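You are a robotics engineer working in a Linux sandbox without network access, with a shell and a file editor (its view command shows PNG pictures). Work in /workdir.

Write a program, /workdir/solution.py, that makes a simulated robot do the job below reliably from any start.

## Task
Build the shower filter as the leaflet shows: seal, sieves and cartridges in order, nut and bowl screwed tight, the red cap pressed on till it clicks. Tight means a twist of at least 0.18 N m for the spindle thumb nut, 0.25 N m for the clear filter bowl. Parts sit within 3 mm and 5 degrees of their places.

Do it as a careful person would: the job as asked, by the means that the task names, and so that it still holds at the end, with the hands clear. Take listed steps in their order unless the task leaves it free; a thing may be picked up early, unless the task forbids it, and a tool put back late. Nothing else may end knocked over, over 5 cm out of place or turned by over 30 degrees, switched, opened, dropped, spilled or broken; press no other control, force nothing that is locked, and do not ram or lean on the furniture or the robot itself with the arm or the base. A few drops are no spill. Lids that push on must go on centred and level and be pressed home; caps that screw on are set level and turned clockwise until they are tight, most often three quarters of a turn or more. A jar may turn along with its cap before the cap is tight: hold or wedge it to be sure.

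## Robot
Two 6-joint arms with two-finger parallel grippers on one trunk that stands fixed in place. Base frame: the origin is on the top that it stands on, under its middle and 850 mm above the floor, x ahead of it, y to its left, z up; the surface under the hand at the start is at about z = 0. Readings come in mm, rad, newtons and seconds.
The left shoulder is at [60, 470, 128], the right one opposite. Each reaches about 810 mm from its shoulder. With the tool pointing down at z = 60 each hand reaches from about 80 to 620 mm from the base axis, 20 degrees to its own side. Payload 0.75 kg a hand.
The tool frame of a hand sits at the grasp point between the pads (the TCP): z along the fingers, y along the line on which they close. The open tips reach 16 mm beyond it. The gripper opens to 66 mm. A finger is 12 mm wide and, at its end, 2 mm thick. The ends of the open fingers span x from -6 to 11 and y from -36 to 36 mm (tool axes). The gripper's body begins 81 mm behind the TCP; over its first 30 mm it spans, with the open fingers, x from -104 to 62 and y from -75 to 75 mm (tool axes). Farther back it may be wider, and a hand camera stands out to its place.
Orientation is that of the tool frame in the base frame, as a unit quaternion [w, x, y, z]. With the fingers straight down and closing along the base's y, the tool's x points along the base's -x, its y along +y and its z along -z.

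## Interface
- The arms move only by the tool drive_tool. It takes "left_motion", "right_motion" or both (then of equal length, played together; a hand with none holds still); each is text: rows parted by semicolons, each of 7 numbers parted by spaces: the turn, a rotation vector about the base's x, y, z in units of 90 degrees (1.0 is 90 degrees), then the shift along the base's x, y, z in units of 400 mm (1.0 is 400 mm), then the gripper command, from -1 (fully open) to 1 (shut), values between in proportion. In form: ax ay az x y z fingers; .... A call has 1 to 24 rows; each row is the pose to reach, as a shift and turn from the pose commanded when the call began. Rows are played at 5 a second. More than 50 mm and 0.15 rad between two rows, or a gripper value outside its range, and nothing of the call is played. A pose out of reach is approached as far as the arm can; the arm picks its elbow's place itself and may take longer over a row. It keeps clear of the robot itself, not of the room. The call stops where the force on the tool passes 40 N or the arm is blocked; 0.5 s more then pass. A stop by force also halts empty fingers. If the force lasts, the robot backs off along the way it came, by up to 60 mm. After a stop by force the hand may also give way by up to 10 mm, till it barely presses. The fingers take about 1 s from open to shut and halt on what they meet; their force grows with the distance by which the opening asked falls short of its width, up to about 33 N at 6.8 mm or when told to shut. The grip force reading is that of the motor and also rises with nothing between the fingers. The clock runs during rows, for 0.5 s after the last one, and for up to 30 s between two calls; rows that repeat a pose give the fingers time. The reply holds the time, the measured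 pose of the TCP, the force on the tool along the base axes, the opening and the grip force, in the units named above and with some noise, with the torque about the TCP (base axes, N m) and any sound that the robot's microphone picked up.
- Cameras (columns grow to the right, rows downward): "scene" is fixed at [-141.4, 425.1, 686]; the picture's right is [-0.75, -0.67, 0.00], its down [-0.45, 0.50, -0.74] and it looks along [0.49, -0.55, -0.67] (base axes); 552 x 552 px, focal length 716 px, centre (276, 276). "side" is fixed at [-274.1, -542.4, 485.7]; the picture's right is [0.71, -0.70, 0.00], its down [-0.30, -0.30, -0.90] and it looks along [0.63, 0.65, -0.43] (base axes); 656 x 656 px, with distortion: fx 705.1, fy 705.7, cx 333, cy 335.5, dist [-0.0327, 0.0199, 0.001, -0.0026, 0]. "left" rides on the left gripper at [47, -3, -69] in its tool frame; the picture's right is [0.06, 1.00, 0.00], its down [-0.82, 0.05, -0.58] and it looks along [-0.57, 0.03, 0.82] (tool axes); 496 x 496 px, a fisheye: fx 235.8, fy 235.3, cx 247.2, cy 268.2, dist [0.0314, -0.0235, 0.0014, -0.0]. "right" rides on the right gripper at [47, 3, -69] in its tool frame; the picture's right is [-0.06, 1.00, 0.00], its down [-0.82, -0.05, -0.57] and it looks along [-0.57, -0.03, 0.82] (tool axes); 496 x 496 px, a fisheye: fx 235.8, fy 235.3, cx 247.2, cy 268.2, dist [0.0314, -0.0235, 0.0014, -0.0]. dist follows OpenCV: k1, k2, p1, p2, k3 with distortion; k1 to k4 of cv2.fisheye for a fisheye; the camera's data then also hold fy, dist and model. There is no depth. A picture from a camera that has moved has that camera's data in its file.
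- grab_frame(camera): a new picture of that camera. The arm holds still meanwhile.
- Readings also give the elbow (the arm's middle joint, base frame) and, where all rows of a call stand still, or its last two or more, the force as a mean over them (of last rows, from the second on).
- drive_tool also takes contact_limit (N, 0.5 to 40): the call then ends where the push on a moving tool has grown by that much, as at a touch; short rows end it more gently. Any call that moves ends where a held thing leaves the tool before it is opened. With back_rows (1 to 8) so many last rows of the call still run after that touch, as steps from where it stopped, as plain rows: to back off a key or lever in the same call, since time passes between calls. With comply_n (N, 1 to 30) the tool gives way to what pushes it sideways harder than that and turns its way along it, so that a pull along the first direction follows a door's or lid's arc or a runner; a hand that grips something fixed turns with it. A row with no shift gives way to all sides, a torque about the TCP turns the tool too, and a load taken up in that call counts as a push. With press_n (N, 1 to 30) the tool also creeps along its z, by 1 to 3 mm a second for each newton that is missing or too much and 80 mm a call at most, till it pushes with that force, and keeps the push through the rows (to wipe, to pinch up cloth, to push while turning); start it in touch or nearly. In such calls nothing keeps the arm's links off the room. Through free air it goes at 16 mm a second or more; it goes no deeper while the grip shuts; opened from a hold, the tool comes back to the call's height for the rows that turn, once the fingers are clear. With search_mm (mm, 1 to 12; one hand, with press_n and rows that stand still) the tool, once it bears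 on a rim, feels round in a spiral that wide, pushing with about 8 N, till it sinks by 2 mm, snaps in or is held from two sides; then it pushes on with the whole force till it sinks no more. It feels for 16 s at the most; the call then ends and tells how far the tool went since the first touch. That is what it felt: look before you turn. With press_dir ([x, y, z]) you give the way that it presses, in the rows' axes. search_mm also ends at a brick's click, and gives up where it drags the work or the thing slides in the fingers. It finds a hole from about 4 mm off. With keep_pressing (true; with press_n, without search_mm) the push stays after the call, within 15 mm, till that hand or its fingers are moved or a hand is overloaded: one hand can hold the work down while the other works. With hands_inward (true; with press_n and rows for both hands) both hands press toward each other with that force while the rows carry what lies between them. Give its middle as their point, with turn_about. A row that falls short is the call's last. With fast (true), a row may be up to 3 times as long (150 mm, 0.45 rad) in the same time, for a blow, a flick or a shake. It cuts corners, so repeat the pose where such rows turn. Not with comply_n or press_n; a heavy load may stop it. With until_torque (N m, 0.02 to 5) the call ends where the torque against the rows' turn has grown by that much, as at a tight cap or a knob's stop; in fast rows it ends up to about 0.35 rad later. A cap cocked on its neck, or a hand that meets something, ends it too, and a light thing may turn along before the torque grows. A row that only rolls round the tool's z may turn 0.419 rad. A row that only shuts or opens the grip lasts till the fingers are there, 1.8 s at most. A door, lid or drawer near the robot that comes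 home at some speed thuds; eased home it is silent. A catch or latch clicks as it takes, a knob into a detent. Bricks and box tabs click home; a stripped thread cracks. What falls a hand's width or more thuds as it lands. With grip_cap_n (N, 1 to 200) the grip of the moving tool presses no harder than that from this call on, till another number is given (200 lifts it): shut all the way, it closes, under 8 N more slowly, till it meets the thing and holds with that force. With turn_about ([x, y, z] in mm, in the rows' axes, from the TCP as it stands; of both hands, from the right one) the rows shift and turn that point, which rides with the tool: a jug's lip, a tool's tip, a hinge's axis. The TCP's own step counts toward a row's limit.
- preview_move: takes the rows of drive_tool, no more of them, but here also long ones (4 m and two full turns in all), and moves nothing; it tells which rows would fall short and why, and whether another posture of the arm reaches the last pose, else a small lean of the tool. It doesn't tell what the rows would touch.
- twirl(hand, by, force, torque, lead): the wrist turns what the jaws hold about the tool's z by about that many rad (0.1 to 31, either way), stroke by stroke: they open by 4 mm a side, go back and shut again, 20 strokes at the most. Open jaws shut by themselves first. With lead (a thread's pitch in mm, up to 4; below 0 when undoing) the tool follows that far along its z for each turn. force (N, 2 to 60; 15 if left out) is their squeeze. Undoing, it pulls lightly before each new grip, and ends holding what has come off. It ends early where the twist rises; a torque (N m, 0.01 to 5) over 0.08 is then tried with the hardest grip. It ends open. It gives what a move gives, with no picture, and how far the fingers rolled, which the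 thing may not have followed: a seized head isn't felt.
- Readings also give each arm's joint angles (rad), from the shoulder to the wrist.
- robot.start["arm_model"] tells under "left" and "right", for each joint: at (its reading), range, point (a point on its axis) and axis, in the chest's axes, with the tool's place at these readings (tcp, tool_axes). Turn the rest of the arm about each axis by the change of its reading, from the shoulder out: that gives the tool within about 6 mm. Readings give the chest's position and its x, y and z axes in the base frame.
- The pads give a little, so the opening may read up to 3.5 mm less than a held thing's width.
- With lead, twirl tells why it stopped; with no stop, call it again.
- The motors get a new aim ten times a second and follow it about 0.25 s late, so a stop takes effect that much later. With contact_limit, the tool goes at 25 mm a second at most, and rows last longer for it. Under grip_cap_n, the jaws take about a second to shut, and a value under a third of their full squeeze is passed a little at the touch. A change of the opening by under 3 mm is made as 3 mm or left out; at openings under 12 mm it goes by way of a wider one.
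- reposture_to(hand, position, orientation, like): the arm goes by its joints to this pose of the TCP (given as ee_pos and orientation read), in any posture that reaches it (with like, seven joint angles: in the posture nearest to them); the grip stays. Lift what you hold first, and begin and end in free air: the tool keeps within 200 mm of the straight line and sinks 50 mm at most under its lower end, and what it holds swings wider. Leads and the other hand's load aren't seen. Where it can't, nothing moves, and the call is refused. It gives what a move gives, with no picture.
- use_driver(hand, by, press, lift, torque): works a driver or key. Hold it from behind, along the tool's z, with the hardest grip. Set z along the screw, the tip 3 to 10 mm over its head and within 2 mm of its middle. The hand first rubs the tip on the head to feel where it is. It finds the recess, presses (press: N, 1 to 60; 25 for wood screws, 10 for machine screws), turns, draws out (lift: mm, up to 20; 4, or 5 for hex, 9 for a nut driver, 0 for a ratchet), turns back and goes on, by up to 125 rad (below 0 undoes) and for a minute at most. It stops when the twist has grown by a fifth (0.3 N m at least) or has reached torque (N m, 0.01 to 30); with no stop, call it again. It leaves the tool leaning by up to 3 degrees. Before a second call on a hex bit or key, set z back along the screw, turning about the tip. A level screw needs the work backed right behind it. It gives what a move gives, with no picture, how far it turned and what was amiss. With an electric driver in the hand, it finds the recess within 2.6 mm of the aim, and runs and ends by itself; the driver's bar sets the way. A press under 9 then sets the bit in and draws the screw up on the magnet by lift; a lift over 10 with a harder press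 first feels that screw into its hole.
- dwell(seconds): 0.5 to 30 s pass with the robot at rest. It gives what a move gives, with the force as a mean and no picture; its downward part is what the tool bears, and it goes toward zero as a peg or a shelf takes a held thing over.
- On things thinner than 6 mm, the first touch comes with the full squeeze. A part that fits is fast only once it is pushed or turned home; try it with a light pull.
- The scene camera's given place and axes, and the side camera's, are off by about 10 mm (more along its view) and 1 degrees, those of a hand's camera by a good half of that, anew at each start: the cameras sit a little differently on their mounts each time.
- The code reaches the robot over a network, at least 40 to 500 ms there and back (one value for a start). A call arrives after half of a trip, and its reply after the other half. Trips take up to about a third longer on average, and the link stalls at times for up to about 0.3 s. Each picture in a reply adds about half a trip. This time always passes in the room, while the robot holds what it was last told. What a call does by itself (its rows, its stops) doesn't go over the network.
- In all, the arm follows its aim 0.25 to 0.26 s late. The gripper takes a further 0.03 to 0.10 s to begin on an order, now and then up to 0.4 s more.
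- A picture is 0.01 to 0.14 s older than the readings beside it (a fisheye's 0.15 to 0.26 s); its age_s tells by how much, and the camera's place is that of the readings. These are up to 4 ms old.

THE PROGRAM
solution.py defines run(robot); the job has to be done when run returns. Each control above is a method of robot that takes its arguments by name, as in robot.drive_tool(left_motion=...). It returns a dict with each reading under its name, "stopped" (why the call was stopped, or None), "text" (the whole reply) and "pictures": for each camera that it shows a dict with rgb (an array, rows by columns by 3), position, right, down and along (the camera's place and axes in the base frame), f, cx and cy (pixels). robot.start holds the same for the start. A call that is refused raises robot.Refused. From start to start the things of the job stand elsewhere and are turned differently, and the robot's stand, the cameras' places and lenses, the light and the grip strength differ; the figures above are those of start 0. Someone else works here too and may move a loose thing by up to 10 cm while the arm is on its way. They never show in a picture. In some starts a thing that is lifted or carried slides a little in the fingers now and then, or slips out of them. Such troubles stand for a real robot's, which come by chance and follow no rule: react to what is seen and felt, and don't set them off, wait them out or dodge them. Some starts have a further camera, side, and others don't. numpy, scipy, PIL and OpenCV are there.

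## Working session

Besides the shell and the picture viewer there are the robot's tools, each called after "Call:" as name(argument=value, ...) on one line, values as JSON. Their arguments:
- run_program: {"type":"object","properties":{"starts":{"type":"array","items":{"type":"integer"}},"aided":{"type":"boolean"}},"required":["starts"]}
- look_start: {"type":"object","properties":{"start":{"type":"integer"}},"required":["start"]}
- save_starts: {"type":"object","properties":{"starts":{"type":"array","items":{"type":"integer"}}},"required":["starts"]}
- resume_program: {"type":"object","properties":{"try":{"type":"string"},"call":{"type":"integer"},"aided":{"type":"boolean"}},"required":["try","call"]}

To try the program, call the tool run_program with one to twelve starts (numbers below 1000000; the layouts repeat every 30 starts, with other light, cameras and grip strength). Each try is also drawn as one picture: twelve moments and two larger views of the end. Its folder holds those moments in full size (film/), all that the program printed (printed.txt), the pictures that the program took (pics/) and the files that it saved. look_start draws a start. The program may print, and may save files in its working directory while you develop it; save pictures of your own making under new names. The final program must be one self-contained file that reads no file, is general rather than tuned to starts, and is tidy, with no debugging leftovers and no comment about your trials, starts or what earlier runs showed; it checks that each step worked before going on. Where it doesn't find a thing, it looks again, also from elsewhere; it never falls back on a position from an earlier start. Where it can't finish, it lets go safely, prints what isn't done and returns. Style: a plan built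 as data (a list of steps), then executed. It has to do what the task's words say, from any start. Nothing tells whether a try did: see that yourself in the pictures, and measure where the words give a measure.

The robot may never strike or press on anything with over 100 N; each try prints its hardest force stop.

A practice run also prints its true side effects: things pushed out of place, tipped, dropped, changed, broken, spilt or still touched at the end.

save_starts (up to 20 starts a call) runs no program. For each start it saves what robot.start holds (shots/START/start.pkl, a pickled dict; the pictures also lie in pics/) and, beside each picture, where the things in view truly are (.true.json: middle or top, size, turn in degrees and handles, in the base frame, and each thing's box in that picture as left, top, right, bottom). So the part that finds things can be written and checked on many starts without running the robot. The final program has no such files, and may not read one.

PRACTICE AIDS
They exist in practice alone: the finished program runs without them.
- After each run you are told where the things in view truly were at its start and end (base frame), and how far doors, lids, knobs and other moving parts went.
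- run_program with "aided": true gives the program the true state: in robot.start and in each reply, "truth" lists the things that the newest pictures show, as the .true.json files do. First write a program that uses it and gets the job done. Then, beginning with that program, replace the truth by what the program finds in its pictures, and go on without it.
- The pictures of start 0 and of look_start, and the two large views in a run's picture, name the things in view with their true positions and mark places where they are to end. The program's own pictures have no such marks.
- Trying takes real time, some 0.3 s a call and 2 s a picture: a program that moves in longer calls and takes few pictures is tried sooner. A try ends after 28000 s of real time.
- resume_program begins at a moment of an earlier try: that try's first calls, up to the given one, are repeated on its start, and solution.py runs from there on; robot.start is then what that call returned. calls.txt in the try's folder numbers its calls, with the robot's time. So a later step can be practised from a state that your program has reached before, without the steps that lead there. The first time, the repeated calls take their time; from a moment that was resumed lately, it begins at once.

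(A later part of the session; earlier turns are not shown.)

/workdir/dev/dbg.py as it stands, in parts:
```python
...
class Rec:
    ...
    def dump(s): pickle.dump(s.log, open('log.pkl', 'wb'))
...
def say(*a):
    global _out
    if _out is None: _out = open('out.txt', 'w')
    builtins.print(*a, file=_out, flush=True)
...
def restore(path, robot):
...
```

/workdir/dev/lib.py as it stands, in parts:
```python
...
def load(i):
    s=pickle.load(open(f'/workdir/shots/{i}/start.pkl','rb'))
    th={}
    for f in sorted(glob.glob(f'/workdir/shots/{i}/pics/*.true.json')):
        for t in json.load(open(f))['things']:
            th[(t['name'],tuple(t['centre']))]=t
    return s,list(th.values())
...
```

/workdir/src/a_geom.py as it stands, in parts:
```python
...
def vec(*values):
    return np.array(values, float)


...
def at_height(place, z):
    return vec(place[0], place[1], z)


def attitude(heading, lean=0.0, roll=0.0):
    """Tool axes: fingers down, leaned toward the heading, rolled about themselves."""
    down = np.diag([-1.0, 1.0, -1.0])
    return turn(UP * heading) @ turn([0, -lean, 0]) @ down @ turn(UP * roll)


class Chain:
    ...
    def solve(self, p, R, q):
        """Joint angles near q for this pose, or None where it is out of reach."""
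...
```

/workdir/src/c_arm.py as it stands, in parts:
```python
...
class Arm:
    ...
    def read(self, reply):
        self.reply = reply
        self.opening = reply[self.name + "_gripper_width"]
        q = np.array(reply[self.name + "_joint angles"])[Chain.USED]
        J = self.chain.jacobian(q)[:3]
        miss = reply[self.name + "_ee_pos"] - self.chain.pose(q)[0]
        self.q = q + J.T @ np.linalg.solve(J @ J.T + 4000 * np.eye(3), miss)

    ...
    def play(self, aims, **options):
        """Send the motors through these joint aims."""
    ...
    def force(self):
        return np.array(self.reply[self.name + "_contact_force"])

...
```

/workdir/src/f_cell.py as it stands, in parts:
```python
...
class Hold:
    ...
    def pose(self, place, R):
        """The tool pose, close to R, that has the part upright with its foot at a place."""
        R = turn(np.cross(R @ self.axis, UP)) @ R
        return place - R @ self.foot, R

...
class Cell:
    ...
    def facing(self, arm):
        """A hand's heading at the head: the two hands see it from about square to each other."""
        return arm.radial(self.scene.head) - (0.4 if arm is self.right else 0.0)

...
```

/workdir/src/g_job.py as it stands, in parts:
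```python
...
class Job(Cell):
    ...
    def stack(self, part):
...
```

```bash
cd /workdir; cat src/e_scene.py; cat dev/dbg.py dev/e12.py dev/e13.py dev/e14.py dev/track.py dev/mp.py; ls runs
```

```text
# ---------------------------------------------------------------- finding the parts

CELL, SIGHT, SURE = 2.0, 360.0, 0.5
TABLE = lattice((240, 460, 0), CELL).reshape(461, 241, 3) + vec(280, 0, 0)


def tint(rgb):
    """Redness, blueness and brightness on a log scale."""
    r, g, b = np.moveaxis(rgb + 10, -1, 0)
    return np.log(np.stack([r / g, b / g, (r + g + b) / 3], -1))


def tints(view, points):
    """The tints at these points against that of the table, and whether the points show."""
    uv = view.pixels(TABLE[::6, ::6])
    table = view.sample(uv)[view.shows(uv)]
    uv = view.pixels(points)
    return tint(view.sample(uv)) - tint(np.median(table[warmth(table) > 10], 0)), view.shows(uv)


@dataclass(eq=False)
class Part:
    """A loose round part. Its face is the ring (inner, outer, height) that shows its colour."""

    name: str
    shape: Shape
    radius: float
    height: float
    face: tuple
    colour: tuple
    leeway: tuple = (0.08, 0.1, 0.3)
    supports: tuple = (0.0, TRAY_FLOOR)

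    def likeness(self, tints):
        return np.exp(-0.5 * (((tints - self.colour) / self.leeway) ** 2).sum(-1))

    def looks_right(self, view, foot):
        """How well the colour of the face fits, with the part standing here."""
        inner, outer, height = self.face
        ring = flat(np.arange(24) * np.pi / 12) * (inner + outer) / 2
        colours, seen = tints(view, foot + UP * height + ring)
        return np.percentile(self.likeness(colours)[seen], 70) if seen.sum() > 5 else 0.0

    def spots(self, view, count=4):
        """Where a picture shows patches of this part's colour and size, the best first."""
        inner, outer, height = self.face
        colours, seen = tints(view, TABLE + UP * (height + TRAY_FLOOR))
        r = norm(lattice((40, 40, 0), CELL)).reshape(41, 41)
        face, around = (r >= inner) & (r <= outer), np.abs(r - self.radius - 6) < 3
        kernel = face / face.sum() - 0.7 * around / around.sum()
        score = cv2.filter2D((self.likeness(colours) * seen).astype(np.float32), -1, kernel)
        peaks = (score == cv2.dilate(score, np.ones((11, 11)))) & (score > 0.08)
        peaks &= norm(TABLE - view.eye) < SIGHT
        return TABLE[peaks][np.argsort(-score[peaks])[:count]] + UP * TRAY_FLOOR


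SEAL = Part("seal ring", SEAL_SHAPE, 27.5, 5, (23, 27, 7), (-0.3, 0.3, -1.0), (0.15, 0.12, 0.35),
            (0.0, TRAY_FLOOR, 11.0))
LOWER_SIEVE = Part("lower sieve", SIEVE_SHAPE, 18, 8, (6, 16, 8), (-0.2, 0.33, -0.05))
UPPER_SIEVE = replace(LOWER_SIEVE, name="upper sieve")
WHITE = Part("white cartridge", CARTRIDGE_SHAPE, 18, 22, (6, 16, 22), (-0.2, 0.32, 0.4), (0.08, 0.1, 0.22))
BLACK = replace(WHITE, name="black cartridge", colour=(-0.19, 0.33, -0.85), leeway=(0.08, 0.1, 0.3))
ORANGE = replace(WHITE, name="orange cartridge", colour=(0.3, -0.24, 0.0), leeway=(0.1, 0.13, 0.3))
NUT = Part("thumb nut", NUT_SHAPE, 13.5, 14, (5, 11, 14), (-0.03, -0.38, -0.06), (0.16, 0.22, 0.45))
BOWL = Part("bowl", BOWL_SHAPE, 27.5, 130, (22, 27, 8), (-0.68, 0.48, -0.9), (0.2, 0.14, 0.35))
CAP = Part("red cap", CAP_SHAPE, 9, 16, (0, 7, 13), (0.6, 0.3, -0.5), (0.22, 0.13, 0.4))
HEAD = Part("filter head", assembly(False, BOSS_TOP), 31, SPINDLE_TOP, (21, 30, 29), (-0.2, 0.32, -0.5),
            (0.1, 0.12, 0.9), (0.0,))
PARTS = (SEAL, LOWER_SIEVE, WHITE, BLACK, ORANGE, UPPER_SIEVE, NUT, BOWL, CAP)


def hand_points(opening):
    """Points on and in the gripper and the wrist, in tool axes."""
    def taper(near, far, counts):
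        boxes = np.linspace(near, far, counts[2])
        return np.array([(x, y, z) for x0, x1, y0, y1, z in boxes
                         for x in np.linspace(x0, x1, counts[0]) for y in np.linspace(y0, y1, counts[1])])

    finger = np.vstack([taper((-1, 9, 0, 3, 16), (-18, 18, 0, 19, -25), (4, 2, 8)),
                        taper((-18, 18, 0, 19, -25), (-30, 25, 0, 42, -80), (4, 3, 6))]) + vec(0, opening / 2, 0)
    return np.vstack([finger, finger * vec(1, -1, 1),
                      taper((35, 64, -20, 20, -58), (35, 64, -20, 20, -80), (3, 4, 2)),
                      taper((-104, 62, -75, 75, -81), (-104, 62, -75, 75, -111), (12, 11, 2)),
                      taper((-45, 45, -45, 45, -125), (-45, 45, -45, 45, -240), (6, 6, 8))])


class Scene:
    """Where the head and the loose parts stand, as far as the pictures tell."""

    def __init__(self, trays):
        self.trays, self.loose, self.places = trays, list(PARTS), {}
        self.sealed, self.stacked, self.tallest, self.ports = False, BOSS_TOP, SPINDLE_TOP, 0.0
        self.fitted = Shape()

    @property
    def head(self):
        return self.places[HEAD]

    def shape(self, part):
        return assembly(self.sealed, self.stacked) + self.fitted if part is HEAD else part.shape

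    def confirm(self, views, part, near, reach=6):
        """How sure it is that the part stands about here, and just where."""
        found, ray = [], near + UP * part.face[2] - views[0].eye
        for z in part.supports:
            start = near + ray * (z - near[2]) / ray[2] * (part is not HEAD)
            foot, _, share = match(views, self.shape(part), at_height(start, z), UP,
                                   lattice((reach, reach, 0), 0.8), STANDING, 2)
            colour = max(part.looks_right(view, foot) for view in views)
            found.append((share * colour ** 0.25, at_height(foot, z)))
        return max(found, key=lambda item: item[0])

    def in_sight(self, view, part):
        rim = self.places[part] + UP * part.face[2] + flat(np.arange(8) * np.pi / 4) * part.radius
        return norm(rim - view.eye).max() < SIGHT and view.shows(view.pixels(rim)).mean() > 0.8

    def find(self, view, part):
        """Look for a part where it last stood, then all over the picture; returns whether it shows."""
        found = [(0.0, None)]
        if part in self.places and self.in_sight(view, part):
            found.append(self.confirm([view], part, self.places[part]))
        if found[-1][0] < SURE + 0.15:
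            taken = [(place, other.radius + part.radius - 8) for other, place in self.places.items()
                     if other is not part and (other.name[-5:] == part.name[-5:] or other is HEAD)]
            for spot in part.spots(view):
                if all(norm((spot - place)[:2]) > room for place, room in taken):
                    sureness, foot = self.confirm([view], part, spot)
                    found.append((sureness - 0.05, foot))
        sureness, foot = max(found, key=lambda item: item[0])
        say('   find', part.name, round(sureness, 2), foot, len(found))  # dbg
        if sureness > SURE:
            self.places[part] = foot
        return sureness > SURE

    def review(self, view, but=None):
        """Bring the places of the things that a picture should show up to date."""
        for part in [HEAD] + self.loose:
            if part is not but and (part not in self.places or self.in_sight(view, part)):
                self.find(view, part)

    def find_ports(self, views):
        """Find the heading of the head's brass ports, the one from its left port to its middle."""
        headings = np.radians(np.arange(-180, 0, 1.0))
        along, across = flat(headings)[:, None], flat(headings + np.pi / 2)[:, None]
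        spots = lattice((3, 9, 0), (3, 1.5, 1)) + vec(44, 0, 0)
        points = spots[:, :1] * along + spots[:, 1:2] * across
        score = 0
        for view in views:
            colours, seen = tints(view, self.head + UP * PORT_HEIGHT + np.hstack([points, -points]))
            score += (np.clip(-colours[..., 1] - 0.15, 0, 0.3) * seen).mean(1)
        self.ports = headings[score.argmax()]

    def clearance(self, points, but=None):
        """How far these points stay from the head, the trays' rims and the loose parts."""
        posts = [(self.places[part], part.radius, self.places[part][2] + part.height)
                 for part in self.loose if part in self.places and part is not but]
        if but is not HEAD:
            posts += [(self.head, 31, BOSS_TOP), (self.head, 19 if self.tallest < 150 else 28, self.tallest)]
            posts += [(self.head + flat(self.ports) * r, 13, 28) for r in (-40, 40)]
        gaps = [np.maximum(norm((points - place)[:, :2]) - radius, points[:, 2] - top) for place, radius, top in posts]
        for tray in self.trays:
            beyond = (np.abs((points - at_height(tray, 0)) @ turn(UP * tray[2]))[:, :2] - TRAY_HALF).max(1)
            gaps.append(np.maximum(np.abs(beyond + 2) - 2, points[:, 2] - TRAY_RIM))
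        return np.min(gaps)
import pickle, builtins
class Rec:
    "records all calls for offline replay"
    def __init__(s, robot): s._r = robot; s.start = robot.start; s.Refused = robot.Refused; s.log = [('start', {}, s._strip(robot.start))]; s.notes = []
    def _strip(s, o): return {k: (v if k != 'pictures' else {c: {a: b for a, b in p.items() if a != 'rgb'} for c, p in v.items()}) for k, v in o.items()}
    def __getattr__(s, name):
        f = getattr(s._r, name)
        def g(**kw):
            o = f(**kw); s.log.append((name, kw, s._strip(o))); return o
        return g
    def dump(s): pickle.dump(s.log, open('log.pkl', 'wb'))
_out = None
def say(*a):
    global _out
    if _out is None: _out = open('out.txt', 'w')
    builtins.print(*a, file=_out, flush=True)
np.set_printoptions(precision=1, suppress=True, linewidth=200)

class _P(pickle.Pickler):
    def persistent_id(s, o):
        if isinstance(o, Rec): return 'robot'
        if isinstance(o, np.ndarray) and o.size > 200000: return 'big'
    def reducer_override(s, o):
        if isinstance(o, type) and globals().get(o.__name__) is o: return (eval, (o.__name__,))
        return NotImplemented
def checkpoint(obj, robot, name):
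    with open('ck_%s.pkl' % name, 'wb') as f: _P(f).dump(obj)
    say('CHECKPOINT', name, len(robot.log) - 1)
def restore(path, robot):
    class U(pickle.Unpickler):
        def persistent_load(s, pid): return robot if pid == 'robot' else None
        def find_class(s, m, n):
            if n == 'eval': return lambda k: globals()[k]
            return super().find_class(m, n)
    j = U(open(path, 'rb')).load(); by = {p.name: p for p in (*PARTS, HEAD)}
    j.scene.places = {by[p.name]: f for p, f in j.scene.places.items()}; j.scene.loose = [by[p.name] for p in j.scene.loose]
    if j.hold: j.hold.part = by[j.hold.part.name]
    return j

def state(a, tag, p=None):
    say(' ', len(a.robot.log) - 1, a.name[0], tag, a.pose()[0] - (0 if p is None else p), 'F', a.force(), 'M', np.array(a.reply[a.name + '_moment']) * 100, 'w', a.opening, a.reply[a.name + '_grip_force'], a.reply['stopped'] or '', *[l for l in a.reply['text'].split('\n') if 'sound' in l.lower()])
def truth(robot, *names):
    for n, kw, o in robot.log[::-1]:
        if o.get('pictures'):
            for t in o.get('truth', []):
                if any(k in t['name'] for k in names): say('   truth', t['name'], t['centre'], t['size'], t['foot_top_z'], 'yaw', t['yaw'], 'tilt', t['tilt'], {k: v for k, v in t.items() if k not in ('name', 'centre', 'size', 'foot_top_z', 'yaw', 'tilt', 'box', 'boxes')} or '')
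            break
def run(robot):
    robot = Rec(robot)
    try:
        j = Job(robot); j.calibrate(); checkpoint(j, robot, 'cal')
        j.lay_seal()
        for part in PARTS[1:6]: j.stack(part); truth(robot, 'head', part.name.split()[-1] if 'sieve' in part.name else part.name[:5])
        j.start_nut(); j.left.look(); truth(robot, 'head', 'nut'); checkpoint(j, robot, 'nut')
    finally:
        robot.dump()
def hold_head(j):
    a, s = j.left, j.scene
    R = attitude(s.ports, 0.95); p = s.head + UP * 24 - flat(s.ports) * 49
    a.fingers = 1 - 40 / 33
    j.travel(a, p + UP * 45 - flat(s.ports) * 35, R); state(a, 'above', p); a.look()
    a.settle(p + UP * 14 - flat(s.ports) * 10, R, 0.8); a.go((p, R), step=3); state(a, 'at port', p); a.look()
    a.set_fingers(0, 200); state(a, 'holding', p); a.look(); truth(j.robot, 'head', 'nut')
def run(robot):
    class Fake: pass
    robot = Rec(robot)
    try:
        j = restore('/workdir/runs/018_start3/ck_nut.pkl', robot); L, Rr, s = j.left, j.right, j.scene
        s.tallest = 148; del s.places[NUT]
        j.watch(Rr)
        hold_head(j)
        j.track_head([Rr.look(), L.look()])
        R = attitude(Rr.radial(s.head)); p = at_height(s.head, 133 + 21)
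        Rr.fingers = 1 - 42 / 33
        j.travel(Rr, p + UP * 35, R); Rr.look()
        Rr.settle(p + UP * 14, R, 0.6); Rr.go((p, R), step=3); state(Rr, 'at nut', p); Rr.look(); L.look(); truth(robot, 'head', 'nut')
        checkpoint(j, robot, 'atnut')
        for k in range(4):
            Rr.read(robot.twirl(hand='right', by=3.0, force=15, torque=0.3, lead=1.25)); state(Rr, 'twirl', p); say(Rr.reply['text'][:600] if k == 0 else [l for l in Rr.reply['text'].split('\n') if ':' not in l[:24]])
            L.look(); truth(robot, 'head', 'nut')
    finally:
        robot.dump()
E6 = np.eye(6)[5]
def run(robot):
    robot = Rec(robot)
    try:
        j = restore('/workdir/runs/020_start3/ck_atnut.pkl', robot); L, a, s = j.left, j.right, j.scene
        R = attitude(a.radial(s.head), 0, -1.4); p = at_height(s.head, 145)
        a.go((p + UP * 30, R)); a.settle(p + UP * 14, R, 0.6); a.go((p, R), step=3); state(a, 'at nut', p); say(a.q)
        for k in range(20):
            a.set_fingers(0, 10); state(a, 'shut', p); q0 = a.q[5]
            try: a.play([a.aim + E6 * 2.8], until_torque=0.12); stop = False
            except Mishap: stop = True
            state(a, 'rolled %.2f' % (a.q[5] - q0), p)
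            if k % 4 == 0 or stop: L.look(); truth(robot, 'head', 'nut')
            if stop: break
            a.set_fingers(38); a.play([a.aim - E6 * (a.q[5] - q0)]); state(a, 'back', p)
        checkpoint(j, robot, 'snug')
        a.set_fingers(0, 200); state(a, 'hard', p); q0 = a.q[5]
        for k in range(25):
            a.play([a.aim + E6 * 0.02] * 3); state(a, 'creep %.3f' % (a.q[5] - q0), p)
            if k % 3 == 0: L.look(); truth(robot, 'head', 'nut'); state(L, 'left')
            if a.reply['right_moment'][2] > 0.36: break
        a.set_fingers(44); a.go((a.pose()[0] + UP * 40, a.pose()[1])); a.look(); L.look(); truth(robot, 'head', 'nut', 'sieve')
        checkpoint(j, robot, 'tight')
    finally:
        robot.dump()
exec(open('/workdir/dev/off.py').read())
def track(d,hand,L=None):
    "list of (call, commanded joint rows, measured q, reply)"
    L=L or pickle.load(open(d+'/log.pkl','rb')); st=L[0][2]; ch=Chain(st,hand)
    ch.limits=ch.limits+[-1,1]
    q=np.array(st[hand+'_joint angles'])[Chain.USED]; p,R=ch.pose(q-vec(0,13,-13,0,18,0)/1000); out=[]
    st['pictures']={c:dict(v,rgb=None) for c,v in st['pictures'].items()}
    a=Arm(Fake(st),hand)
    for i,(n,kw,o) in enumerate(L[1:],1):
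        if hand+'_ee_pos' not in o: continue
        a.read(o); rows=[]
        if n=='drive_tool' and hand+'_motion' in kw:
            for r in kw[hand+'_motion'].split(';'):
                r=np.array(r.split(),float); P,RR=p+r[3:6]*400,turn(r[:3]*np.pi/2)@R
                q=ch.solve(P,RR,q); rows.append(q)
            p,R=P,RR
            if o['stopped']: q=a.q.copy(); p,R=ch.pose(q)
        out.append((i,np.array(rows),q.copy(),a.q.copy(),o,n))
    return out,ch
import sys,glob,cv2,numpy as np
# usage: mp.py out cols size files...
out,cols,size=sys.argv[1],int(sys.argv[2]),int(sys.argv[3])
ims=[]
for f in sys.argv[4:]:
    im=cv2.imread(f); im=cv2.resize(im,(size,int(size*im.shape[0]/im.shape[1])),interpolation=cv2.INTER_CUBIC if size>im.shape[1] else cv2.INTER_AREA)
    cv2.putText(im,f.split('/')[-1][:-4],(5,20),0,0.6,(0,255,255),1); ims.append(im)
h=max(i.shape[0] for i in ims); ims=[np.pad(i,((0,h-i.shape[0]),(0,0),(0,0))) for i in ims]
while len(ims)%cols: ims.append(np.zeros_like(ims[0]))
cv2.imwrite('/workdir/v/'+out+'.png',np.vstack([np.hstack(ims[i:i+cols]) for i in range(0,len(ims),cols)]))
003_start0
004_start0
004_start1
004_start2
005_start1
006_start1
007_start1
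008_start1
008_start4
008_start7
009_start0
009_start7
010_start3
011_start3
012_start3
013_start5
014_start5
015_start3
015_start5
015_start8
016_start3
017_start3
018_start3
019_start3
020_start3
021_start3
022_start3
023_start3
```

View /workdir/start0/pics/000_scene.png

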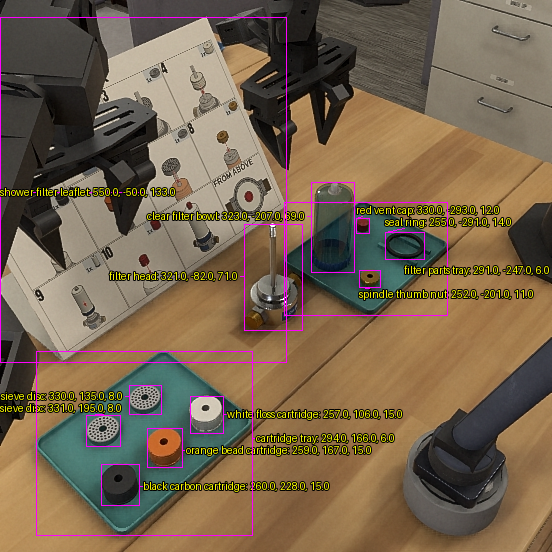

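```bash
cd /workdir; ls shots | head -50 | tr '\n' ' '; ls shots/3 shots/3/pics; cat dev/off.py; python3 - <<'E'
import json,glob
t=json.load(open(glob.glob('/workdir/shots/3/pics/*scene.true.json')[0]))
print(t if len(str(t))<2500 else str(t)[:2500])
E
```

```text
0 1 10 11 12 13 14 15 16 17 18 19 2 20 21 22 23 24 25 26 27 28 29 3 30 31 32 33 34 35 36 37 38 39 4 5 6 7 8 9 shots/3:
pics
start.pkl

shots/3/pics:
000_left.json
000_left.png
000_left.true.json
000_right.json
000_right.png
000_right.true.json
000_scene.json
000_scene.png
000_scene.true.json
000_side.json
000_side.png
000_side.true.json
import sys; sys.path.insert(0,'/workdir/dev')
import lib, glob, pickle, json
from lib import load, mont, save, plot
for f in sorted(glob.glob('/workdir/src/*.py')): exec(compile(open(f).read(),f,'exec'))
np.set_printoptions(precision=2,suppress=True,linewidth=220)
class Fake:
    def __init__(s,start): s.start=start
def overlay(v,W,k=1,col=(255,0,255),im=None,dots=False):
    if im is None: im=cv2.resize(v.raw,None,fx=k,fy=k,interpolation=cv2.INTER_CUBIC)
    for w in W:
        uv=np.round(((v.pixels(w)+0.5)*k-0.5)*16).astype(np.int32)
        if dots:
            for p in uv: cv2.circle(im,tuple(int(x) for x in p),12,col,-1,cv2.LINE_AA,4)
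        else: cv2.polylines(im,[uv],False,col,1,cv2.LINE_AA,4)
    return im
def replay(d):
    "returns start, arms, list of (hand, view, index in log), log"
    L=pickle.load(open(d+'/log.pkl','rb')); st=L[0][2]
    for c in st['pictures']: st['pictures'][c]['rgb']=cv2.imread(f'{d}/pics/000_{c}.png')[:,:,::-1].copy()
    fs=iter(sorted((f for f in glob.glob(d+'/pics/*.png') if '/000_' not in f),key=lambda f:int(f.split('/')[-1].split('_')[0])))
    A={h:Arm(Fake(st),h) for h in HANDS}; V=[]
    for h in HANDS: find_mount(A[h].view(st['pictures'][h]))
    for i,(n,kw,o) in enumerate(L[1:],1):
        if 'left_ee_pos' in o:
            for a in A.values(): a.read(o)
        for c,p in o.get('pictures',{}).items():
            f=next(fs); assert f.endswith(c+'.png'); p['rgb']=cv2.imread(f)[:,:,::-1].copy()
            if c in A: v=A[c].view(p); v.call=i; v.truth=o.get('truth'); V.append(v)
    return st,A,V,L
def survey(d,n=10,upto=None):
    st,A,V,L=replay(d)
    for a in A.values(): a.read(st)
    V0=[A[h].view(st['pictures'][h]) for h in HANDS]
    for v in V0: v.q=v.arm.chain.zero.copy(); v.opening=st[v.arm.name+'_gripper_width']; v.update()
    S=Survey(A.values(),[find_tray(v,v.arm.side) for v in V0]); S.add(V0+V[:n],(30,20,12,6,3,2))
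    for v in V[n:upto]: v.update(); S.add([v])
    for v in V: v.update()
    N={t['name']:np.array(t['centre']) for t in st['truth']} if 'truth' in st else None
    tomap=None
    if N:
        a,b=N['cartridge tray'],N['filter parts tray']; c,e=at_height(S.trays[0],6),at_height(S.trays[1],6)
        Rz=turn(UP*(np.arctan2(*(c-e)[1::-1])-np.arctan2(*(a-b)[1::-1]))); tomap=lambda p: Rz@(np.array(p)-(a+b)/2)+(c+e)/2
    return st,A,V,L,S,tomap
def upright(v,c,half,z0,z1,k=6,grid=10):
    "picture on the vertical plane through c facing the camera"
    n=unit(np.cross(at_height(c,0)-at_height(v.eye,0),UP))
    X,Z=np.meshgrid(np.arange(-half*k,half*k)/k,np.arange(z1*k,z0*k,-1)/k)
    uv=v.pixels(at_height(c,0)+X[...,None]*n+Z[...,None]*UP).astype(np.float32)
    im=cv2.remap(v.raw,uv[...,0],uv[...,1],cv2.INTER_CUBIC)
    def to(P):
        m=np.cross(UP,n); d=P-v.eye; Q=v.eye+d*((at_height(c,0)-v.eye)@m/(d@m))[...,None]
        return np.stack([((Q-at_height(c,0))@n+half)*k,(z1-Q[...,2])*k],-1)
    if grid:
        for z in range(int(np.ceil(z0/grid))*grid,z1,grid):
            y=int((z1-z)*k); im[y-1:y,:12]=(255,0,255); cv2.putText(im,str(z),(14,y+4),0,.4,(255,0,255))
        for x in range(-(half//grid)*grid,half,grid): im[-10:,int((x+half)*k)]=(255,0,255)
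    return im,to
def lines(im,to,W,col=(0,255,0)):
    for w in W: cv2.polylines(im,[np.round(to(w)*16).astype(np.int32)],False,col,1,cv2.LINE_AA,4)
    return im
def dims(items,shape,spread=(3,3,.3,1e-4,1e-4,1e-4),w0=2.):
    "items: list of (views, foot, axis); fit the pose of each and every line's radius and height"
    import copy; sh=copy.deepcopy(shape); sh.rims=[list(r) for r in sh.rims]; sh.walls=[list(w) for w in sh.walls]
    nl=len(sh.rims)+len(sh.walls); n=2*nl+6*len(items); x=np.zeros(n)
    pr=np.diag(np.r_[[w0]*(2*nl),np.tile(np.array(spread,float)**-2,len(items))])
    for reach in (2.5,2,2,1.5,1.5,1.5,1.5):
        H=pr.copy(); b=pr@x; st=[[] for _ in range(nl)]
        for i,(vs,f0,a0) in enumerate(items):
            o=2*nl+6*i; foot=f0+x[o:o+3]; ax=turn(x[o+3:o+6])@a0
            for v in vs:
                P,Tn,shd,ln=sh.outline(foot,ax,v.eye); seen=v.shows(v.pixels(P))
                pl,sc,_=v.edges(P,Tn,reach,lambda a,b: colour_step(a,b,shd[:,None])); m,g=v.misses(P,pl); w=seen*sc**2/(sc**2+400)*cauchy(m,reach/3)/.5
                J=np.zeros((len(P),n)); r=np.arange(len(P)); d=P-foot; J[r,2*ln]=(g*unit(d-np.outer(d@ax,ax))).sum(1); J[r,2*ln+1]=g@ax; J[:,o:o+3]=g; J[:,o+3:o+6]=np.cross(d,g)
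                H+=J.T*w@J; b+=J.T@(w*m)
                for k in range(nl): st[k]+=list(((sc>6)&(abs(m)<.8))[seen&(ln==k)])
        d=-np.linalg.solve(H,b); x+=d
        for k,r in enumerate(sh.rims): r[0]+=d[2*k]; r[1]+=d[2*k+1]
        for k,r in enumerate(sh.walls,len(sh.rims)): r[0]+=d[2*k]
    print(' rims',[(round(float(r[0]),1),round(float(r[1]),1)) for r in sh.rims],'walls',[round(float(w[0]),1) for w in sh.walls],'agree',[round(float(np.mean(s)),2) if s else None for s in st])
    return sh,x[2*nl:].reshape(-1,6)
def dots(im,to,v,shape,f,ax,col=(0,255,0)):
    P=shape.outline(f,ax,v.eye)[0]
    for p in to(P[v.shows(v.pixels(P))]): cv2.circle(im,tuple(np.round(p).astype(int).tolist()),1,col,-1)
    return im
{'time_s': 0.0, 'things': [{'name': 'filter head', 'centre': [279.0, -63.0, 71.0], 'size': [100.0, 62.0, 142.0], 'yaw': -94.0, 'tilt': 0, 'foot_top_z': [0.0, 142.0], 'box': [210, 270, 265, 352]}, {'name': 'seal ring', 'centre': [266.0, -301.0, 14.0], 'size': [55.0, 55.0, 5.0], 'yaw': -90.0, 'tilt': 0, 'foot_top_z': [11.0, 16.0], 'box': [116, 260, 148, 282]}, {'name': 'sieve disc', 'centre': [337.0, 190.0, 8.0], 'size': [36.0, 36.0, 8.0], 'yaw': -90.0, 'tilt': 0, 'foot_top_z': [4.0, 12.0], 'box': [343, 421, 369, 445]}, {'name': 'sieve disc', 'centre': [337.0, 130.0, 8.0], 'size': [36.0, 36.0, 8.0], 'yaw': -90.0, 'tilt': 0, 'foot_top_z': [4.0, 12.0], 'box': [307, 402, 332, 425]}, {'name': 'white floss cartridge', 'centre': [265.0, 99.0, 15.0], 'size': [36.0, 36.0, 22.0], 'yaw': -90.0, 'tilt': 0, 'foot_top_z': [4.0, 26.0], 'box': [316, 356, 340, 383]}, {'name': 'black carbon cartridge', 'centre': [265.0, 221.0, 15.0], 'size': [36.0, 36.0, 22.0], 'yaw': -90.0, 'tilt': 0, 'foot_top_z': [4.0, 26.0], 'box': [387, 392, 413, 421]}, {'name': 'orange bead cartridge',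 'centre': [265.0, 160.0, 15.0], 'size': [36.0, 36.0, 22.0], 'yaw': -90.0, 'tilt': 0, 'foot_top_z': [4.0, 26.0], 'box': [350, 374, 376, 402]}, {'name': 'spindle thumb nut', 'centre': [261.0, -211.0, 11.0], 'size': [27.0, 27.0, 14.0], 'yaw': -90.0, 'tilt': 0, 'foot_top_z': [4.0, 18.0], 'box': [165, 282, 182, 297]}, {'name': 'clear filter bowl', 'centre': [333.0, -216.0, 69.0], 'size': [54.0, 54.0, 130.0], 'yaw': -90.0, 'tilt': 0, 'foot_top_z': [4.0, 134.0], 'box': [118, 254, 161, 329]}, {'name': 'red vent cap', 'centre': [341.0, -301.0, 12.0], 'size': [18.0, 18.0, 16.0], 'yaw': -90.0, 'tilt': 0, 'foot_top_z': [4.0, 20.0], 'box': [96, 290, 108, 303]}, {'name': 'cartridge tray', 'centre': [300.0, 160.0, 6.0], 'size': [190.0, 160.0, 12.0], 'yaw': -90.0, 'tilt': 0, 'foot_top_z': [0.0, 12.0], 'box': [269, 346, 432, 477]}, {'name': 'shower filter leaflet', 'centre': [550.0, -50.0, 133.0], 'size': [420.0, 193.0, 265.0], 'yaw': -90.0, 'tilt': 0, 'foot_top_z': [0.0, 265.0], 'box': [0, 312, 292, 552]}, {'name': 'filter parts tray', 'centre': [301.0, -256.0, 6.0], 'size': [190.0, 160.0, 12.0], 'yaw': -90.0, 'tilt': 0, 'foot_top_z': [0.0, 12.0], 'box': [66, 249, 209, 347]}]}
```

```bash
cd /workdir; python3 - <<'E'
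import json,glob,cv2,numpy as np,pickle
ims=[]
for s in range(0,30):
    st=pickle.load(open(f'shots/{s}/start.pkl','rb'))
    best=None
    for c in ('side','scene'):
        if c not in st['pictures']: continue
        p=st['pictures'][c]; t=[x for x in json.load(open(f'shots/{s}/pics/000_{c}.true.json'))['things'] if 'leaflet' in x['name']]
        if not t: continue
        cen=np.array(t[0]['centre']); 
        X,Y=np.meshgrid(np.linspace(210,-210,360),np.linspace(1,-1,260))
        W=cen+np.stack([Y*96,X,Y*132],-1)
        d=W-np.array(p['position']); A=np.array([p['right'],p['down'],p['along']]); d=d@A.T
        u=d[...,0]/d[...,2]*p['f']+p['cx']; v=d[...,1]/d[...,2]*p['f']+p['cy']
        im=cv2.remap(p['rgb'][:,:,::-1].copy(),u.astype('f4'),v.astype('f4'),cv2.INTER_CUBIC)
        sc=(im.mean(2)>110).mean()
        if best is None or sc>best[0]: best=(sc,im)
    im=best[1]; cv2.putText(im,str(s),(5,20),0,.6,(0,0,255),2); ims.append(im)
cv2.imwrite('v/leaf.png',np.vstack([np.hstack(ims[i:i+5]) for i in range(0,30,5)]))
E
```

```text
(no output)
```

View /workdir/v/leaf.png

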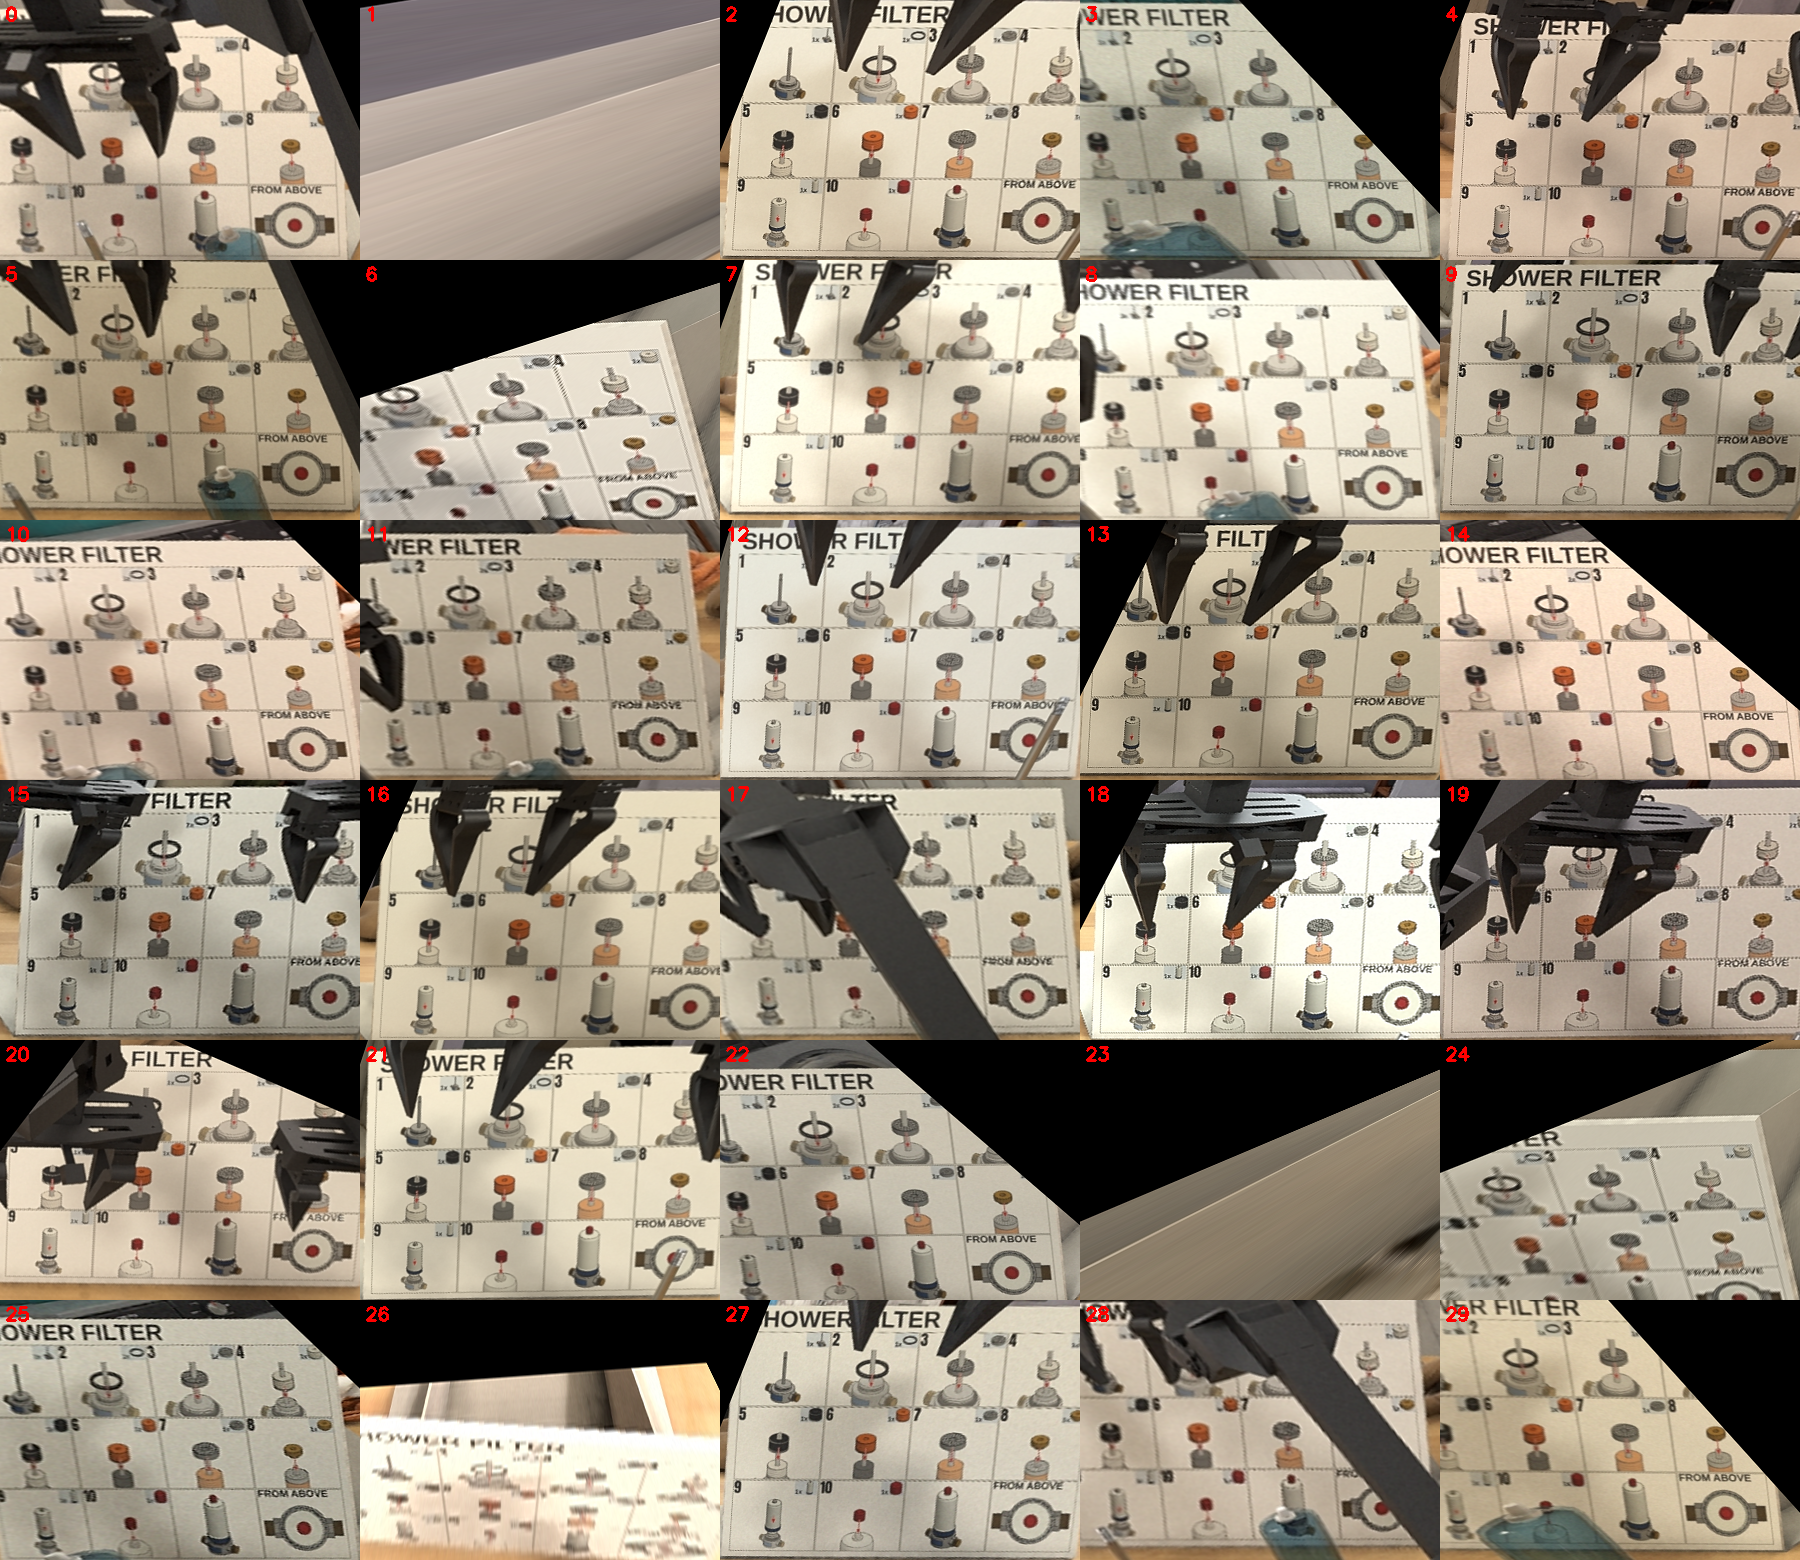

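```bash
cd /workdir; tail -32 runs/020_start3/out.txt | cut -c1-260; echo; tail -12 runs/019_start3/out.txt | cut -c1-300; python3 - <<'E'
import pickle
for d in ('019_start3','020_start3'):
    L=pickle.load(open(f'/workdir/runs/{d}/log.pkl','rb'))
    for i,(n,kw,o) in enumerate(L):
        if n=='twirl': print(d,i,kw,L[i-1][2].get('right_joint angles'),o['right_joint angles'],o['t'],{k:v for k,v in o.items() if not k.startswith(('left','right','chest','text','truth','pict'))})
E
```

```text
t: 1109.8
left_ee_pos: [283.5, -9.7, 21.7]
left_orientation: [0.309, 0.656, 0.6, -0.336]
left_contact_force: [0.2, -1.4, -0.3]
left_mean force: [0.26, 0.3, -0.17]
left_moment: [0.06, -0.02, 0.01]
left_gripper_width: 21.6
left_grip_force: 28.2
left_joint angles: [0.93, 0.504, 0.0, 1.909, 1.691, 0.576, -2.196]
left_elbow: [178.1, 312.0, 361.9]
right_ee_pos: [278.1, -65.9, 153.8]
right_orientation: [-0.02, -0.113, 0.993, -0.017]
right_contact_force: [0.2, 0.1, -0.6]
right_mean force: [0.28, 0.07, 0.51]
right_moment: [-0.1, 0.1, 0.0]
right_gripper_width: 61.6
right_grip_force: 0.1
right_joint angl
   truth filter head [277.0, -61.0, 71.0] [100.0, 62.0, 142.0] [0.0, 142.0] yaw -94.0 tilt 0 
   truth spindle thumb nut [277.0, -61.0, 140.0] [27.0, 27.0, 14.0] [133.0, 147.0] yaw 118.0 tilt 0 
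  37 r twirl [ 1.2 -0.7  1.3] F [-0.5  0.7  0. ] M [ 9. -3.  3.] w 38.9 0.0 
[]
   truth filter head [277.0, -61.0, 71.0] [100.0, 62.0, 142.0] [0.0, 142.0] yaw -94.0 tilt 0 
   truth spindle thumb nut [277.0, -61.0, 139.0] [27.0, 27.0, 14.0] [132.0, 146.0] yaw -52.0 tilt 0 
  40 r twirl [ 0.8 -0.5  1.5] F [-1.5 -2.9 -2. ] M [10. -6. -1.] w 41.0 0.1 
[]
   truth filter head [277.0, -61.0, 71.0] [100.0, 62.0, 142.0] [0.0, 142.0] yaw -94.0 tilt 0 
   truth spindle thumb nut [277.0, -61.0, 139.0] [27.0, 27.0, 14.0] [132.0, 146.0] yaw 138.0 tilt 0 
  43 r twirl [0.3 1.1 1.9] F [-0.5 -3.6 -2.5] M [ 8. -5. -1.] w 40.7 0.1 
[]
   truth filter head [277.0, -62.0, 71.0] [100.0, 62.0, 142.0] [0.0, 143.0] yaw -94.0 tilt 0 
   truth spindle thumb nut [277.0, -62.0, 138.0] [27.0, 27.0, 14.0] [131.0, 145.0] yaw -22.0 tilt 0 

020_start3 34 {'hand': 'right', 'by': 3.0, 'force': 15, 'torque': 0.3, 'lead': 1.25} None [1.07, 0.396, 0.0, 1.269, 0.014, 1.527, 0.843] 1109.8 {'stopped': None, 't': 1109.8, 'fingers rolled': 3.002, 'strokes': 3}
020_start3 37 {'hand': 'right', 'by': 3.0, 'force': 15, 'torque': 0.3, 'lead': 1.25} None [1.065, 0.396, 0.0, 1.271, 0.014, 1.525, 1.731] 1130.3 {'stopped': None, 't': 1130.3, 'fingers rolled': 3.002, 'strokes': 3}
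020_start3 40 {'hand': 'right', 'by': 3.0, 'force': 15, 'torque': 0.3, 'lead': 1.25} None [1.068, 0.398, 0.0, 1.267, 0.01, 1.527, 1.581] 1156.0 {'stopped': None, 't': 1156.0, 'fingers rolled': 3.002, 'strokes': 3}
020_start3 43 {'hand': 'right', 'by': 3.0, 'force': 15, 'torque': 0.3, 'lead': 1.25} None [1.072, 0.398, 0.0, 1.265, 0.009, 1.527, 2.484] 1175.0 {'stopped': None, 't': 1175.0, 'fingers rolled': 3.002, 'strokes': 2}tail: cannot open 'runs/019_start3/out.txt' for reading: No such file or directory
```

```bash
cd /workdir; cat runs/021_start3/out.txt | cut -c1-200 | head -50; python3 - <<'E'
import pickle
st=pickle.load(open('/workdir/shots/3/start.pkl','rb'))
print(st['arm_model']['right'])
E
```

```text
  1 r twirl [2.6 1.3 9.4] F [ 0.4  0.1 -0.4] M [ 5. -5. -1.] w 0.0 0.0 the grip shut on nothing
{'stopped': 'the grip shut on nothing', 't': 1153.2, 'fingers rolled': 5.76, 'strokes': 3} [ 1.1  0.4  1.2 -0.   1.6  3. ]
   truth filter head [277.0, -61.0, 71.0] [100.0, 62.0, 142.0] [0.0, 142.0] yaw -94.0 tilt 0 
   truth spindle thumb nut [277.0, -61.0, 139.0] [27.0, 27.0, 14.0] [132.0, 146.0] yaw -23.0 tilt 0 
  3 l left [285.5 -10.1  20.4] F [-0.4  0.2 -0.3] M [ 4. -2. -2.] w 21.2 27.5 
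{'at': [0.90705, 0.307, 0.0, 1.16309, -0.00017, 1.68581, 0.90548], 'range': [[-3.05433, 3.05433], [-1.81514, 1.22173], [0.0, 0.0], [0.03491, 3.10669], [-3.05433, 3.05433], [-1.8326, 2.19911], [-3.05433, 3.05433]], 'point': [[60.0, -470.0, -48.0], [60.0, -470.0, 0.0], [60.0, -470.0, 0.0], [150.8, -353.9, 268.0], [273.4, -197.1, 288.1], [334.7, -118.8, 298.2], [333.8, -119.9, 193.4]], 'axis': [[0.0, 0.0, 1.0], [-0.7877, 0.616, 0.0], [0.0, 0.0, 0.0], [-0.7877, 0.616, 0.0], [0.6129, 0.7837, 0.1005], [-0.7877, 0.616, -0.0001], [-0.0088, -0.0114, -0.9999]], 'slides': [False, False, False, False, False, False, False], 'tcp': [333.0, -121.0, 98.4], 'tool_axes': [[-1.0, -0.0008, 0.008], [-0.0009, 0.9999, -0.0114], [-0.008, -0.0114, -0.9999]]}
```

```bash
cd /workdir; cat > dev/e16.py <<'E'
def run(robot):
    robot = Rec(robot)
    try:
        j = restore('/workdir/runs/018_start3/ck_cal.pkl', robot); a, s = j.right, j.scene
        R = attitude(j.facing(a), 0.6); p = at_height(s.head, 200)
        q = a.real.solve(p, R, a.q); P, RR = a.chain.pose(q)
        o = robot.reposture_to(hand='right', position=list(P), orientation=list(Rotation.from_matrix(RR).as_quat()[[3, 0, 1, 2]]), like=list(np.insert(q, 2, 0))); a.read(o)
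        say('repost', (a.q - q) * 1e3, o['right_ee_pos'] - P, a.force()); a.aim = q.copy()
        a.read(robot.dwell(seconds=1)); say('dwell', (a.q - q) * 1e3)
        for step, n in ((2, 30), (-2, 40), (1, 60), (-4, 20)):
            for k in range(n):
                a.play([a.aim + step / 1000 * vec(1, 1, -1, 1, 1, 1)]); say(step, (a.aim - q) * 1e3, (a.q - q) * 1e3, (a.q - a.aim) * 1e3)
    finally:
        robot.dump()
E
./mk dev/e16.py
```

```text
(no output)
```

Call:
resume_program(try="018_start3", call=40, aided=true)

```text
start 3: the program ran to its end; ended at 265 s after 152 calls; force stops 0; side effects: none; picture: runs/024_start3/film.png
truly, at the start (base frame, mm): filter head middle [279.0, -63.0, 71.0], turned -94.0 degrees; seal ring middle [266.0, -301.0, 14.0], turned -90.0 degrees; sieve disc middle [337.0, 190.0, 8.0], turned -90.0 degrees; sieve disc middle [337.0, 130.0, 8.0], turned -90.0 degrees; white floss cartridge middle [265.0, 99.0, 15.0], turned -90.0 degrees; black carbon cartridge middle [265.0, 221.0, 15.0], turned -90.0 degrees; orange bead cartridge middle [265.0, 160.0, 15.0], turned -90.0 degrees; spindle thumb nut middle [261.0, -211.0, 11.0], turned -90.0 degrees; clear filter bowl middle [333.0, -216.0, 69.0], turned -90.0 degrees; red vent cap middle [341.0, -301.0, 12.0], turned -90.0 degrees; cartridge tray middle [300.0, 160.0, 6.0], turned -90.0 degrees; shower filter leaflet middle [550.0, -50.0, 133.0], turned -90.0 degrees; filter parts tray middle [301.0, -256.0, 6.0], turned -90.0 degrees
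truly, at the end (base frame, mm): filter head middle [279.0, -63.0, 71.0], turned -94.0 degrees; seal ring middle [266.0, -301.0, 14.0], turned -90.0 degrees; sieve disc middle [337.0, 190.0, 8.0], turned -90.0 degrees; sieve disc middle [337.0, 130.0, 8.0], turned -90.0 degrees; white floss cartridge middle [265.0, 99.0, 15.0], turned -90.0 degrees; black carbon cartridge middle [265.0, 221.0, 15.0], turned -90.0 degrees; orange bead cartridge middle [265.0, 160.0, 15.0], turned -90.0 degrees; spindle thumb nut middle [261.0, -211.0, 11.0], turned -90.0 degrees; clear filter bowl middle [333.0, -216.0, 69.0], turned -90.0 degrees; red vent cap middle [341.0, -301.0, 12.0], turned -90.0 degrees; cartridge tray middle [300.0, 160.0, 6.0], turned -90.0 degrees; filter parts tray middle [301.0, -256.0, 6.0], turned -90.0 degrees; shower filter leaflet middle [550.0, -50.0, 133.0], turned -90.0 degrees
```

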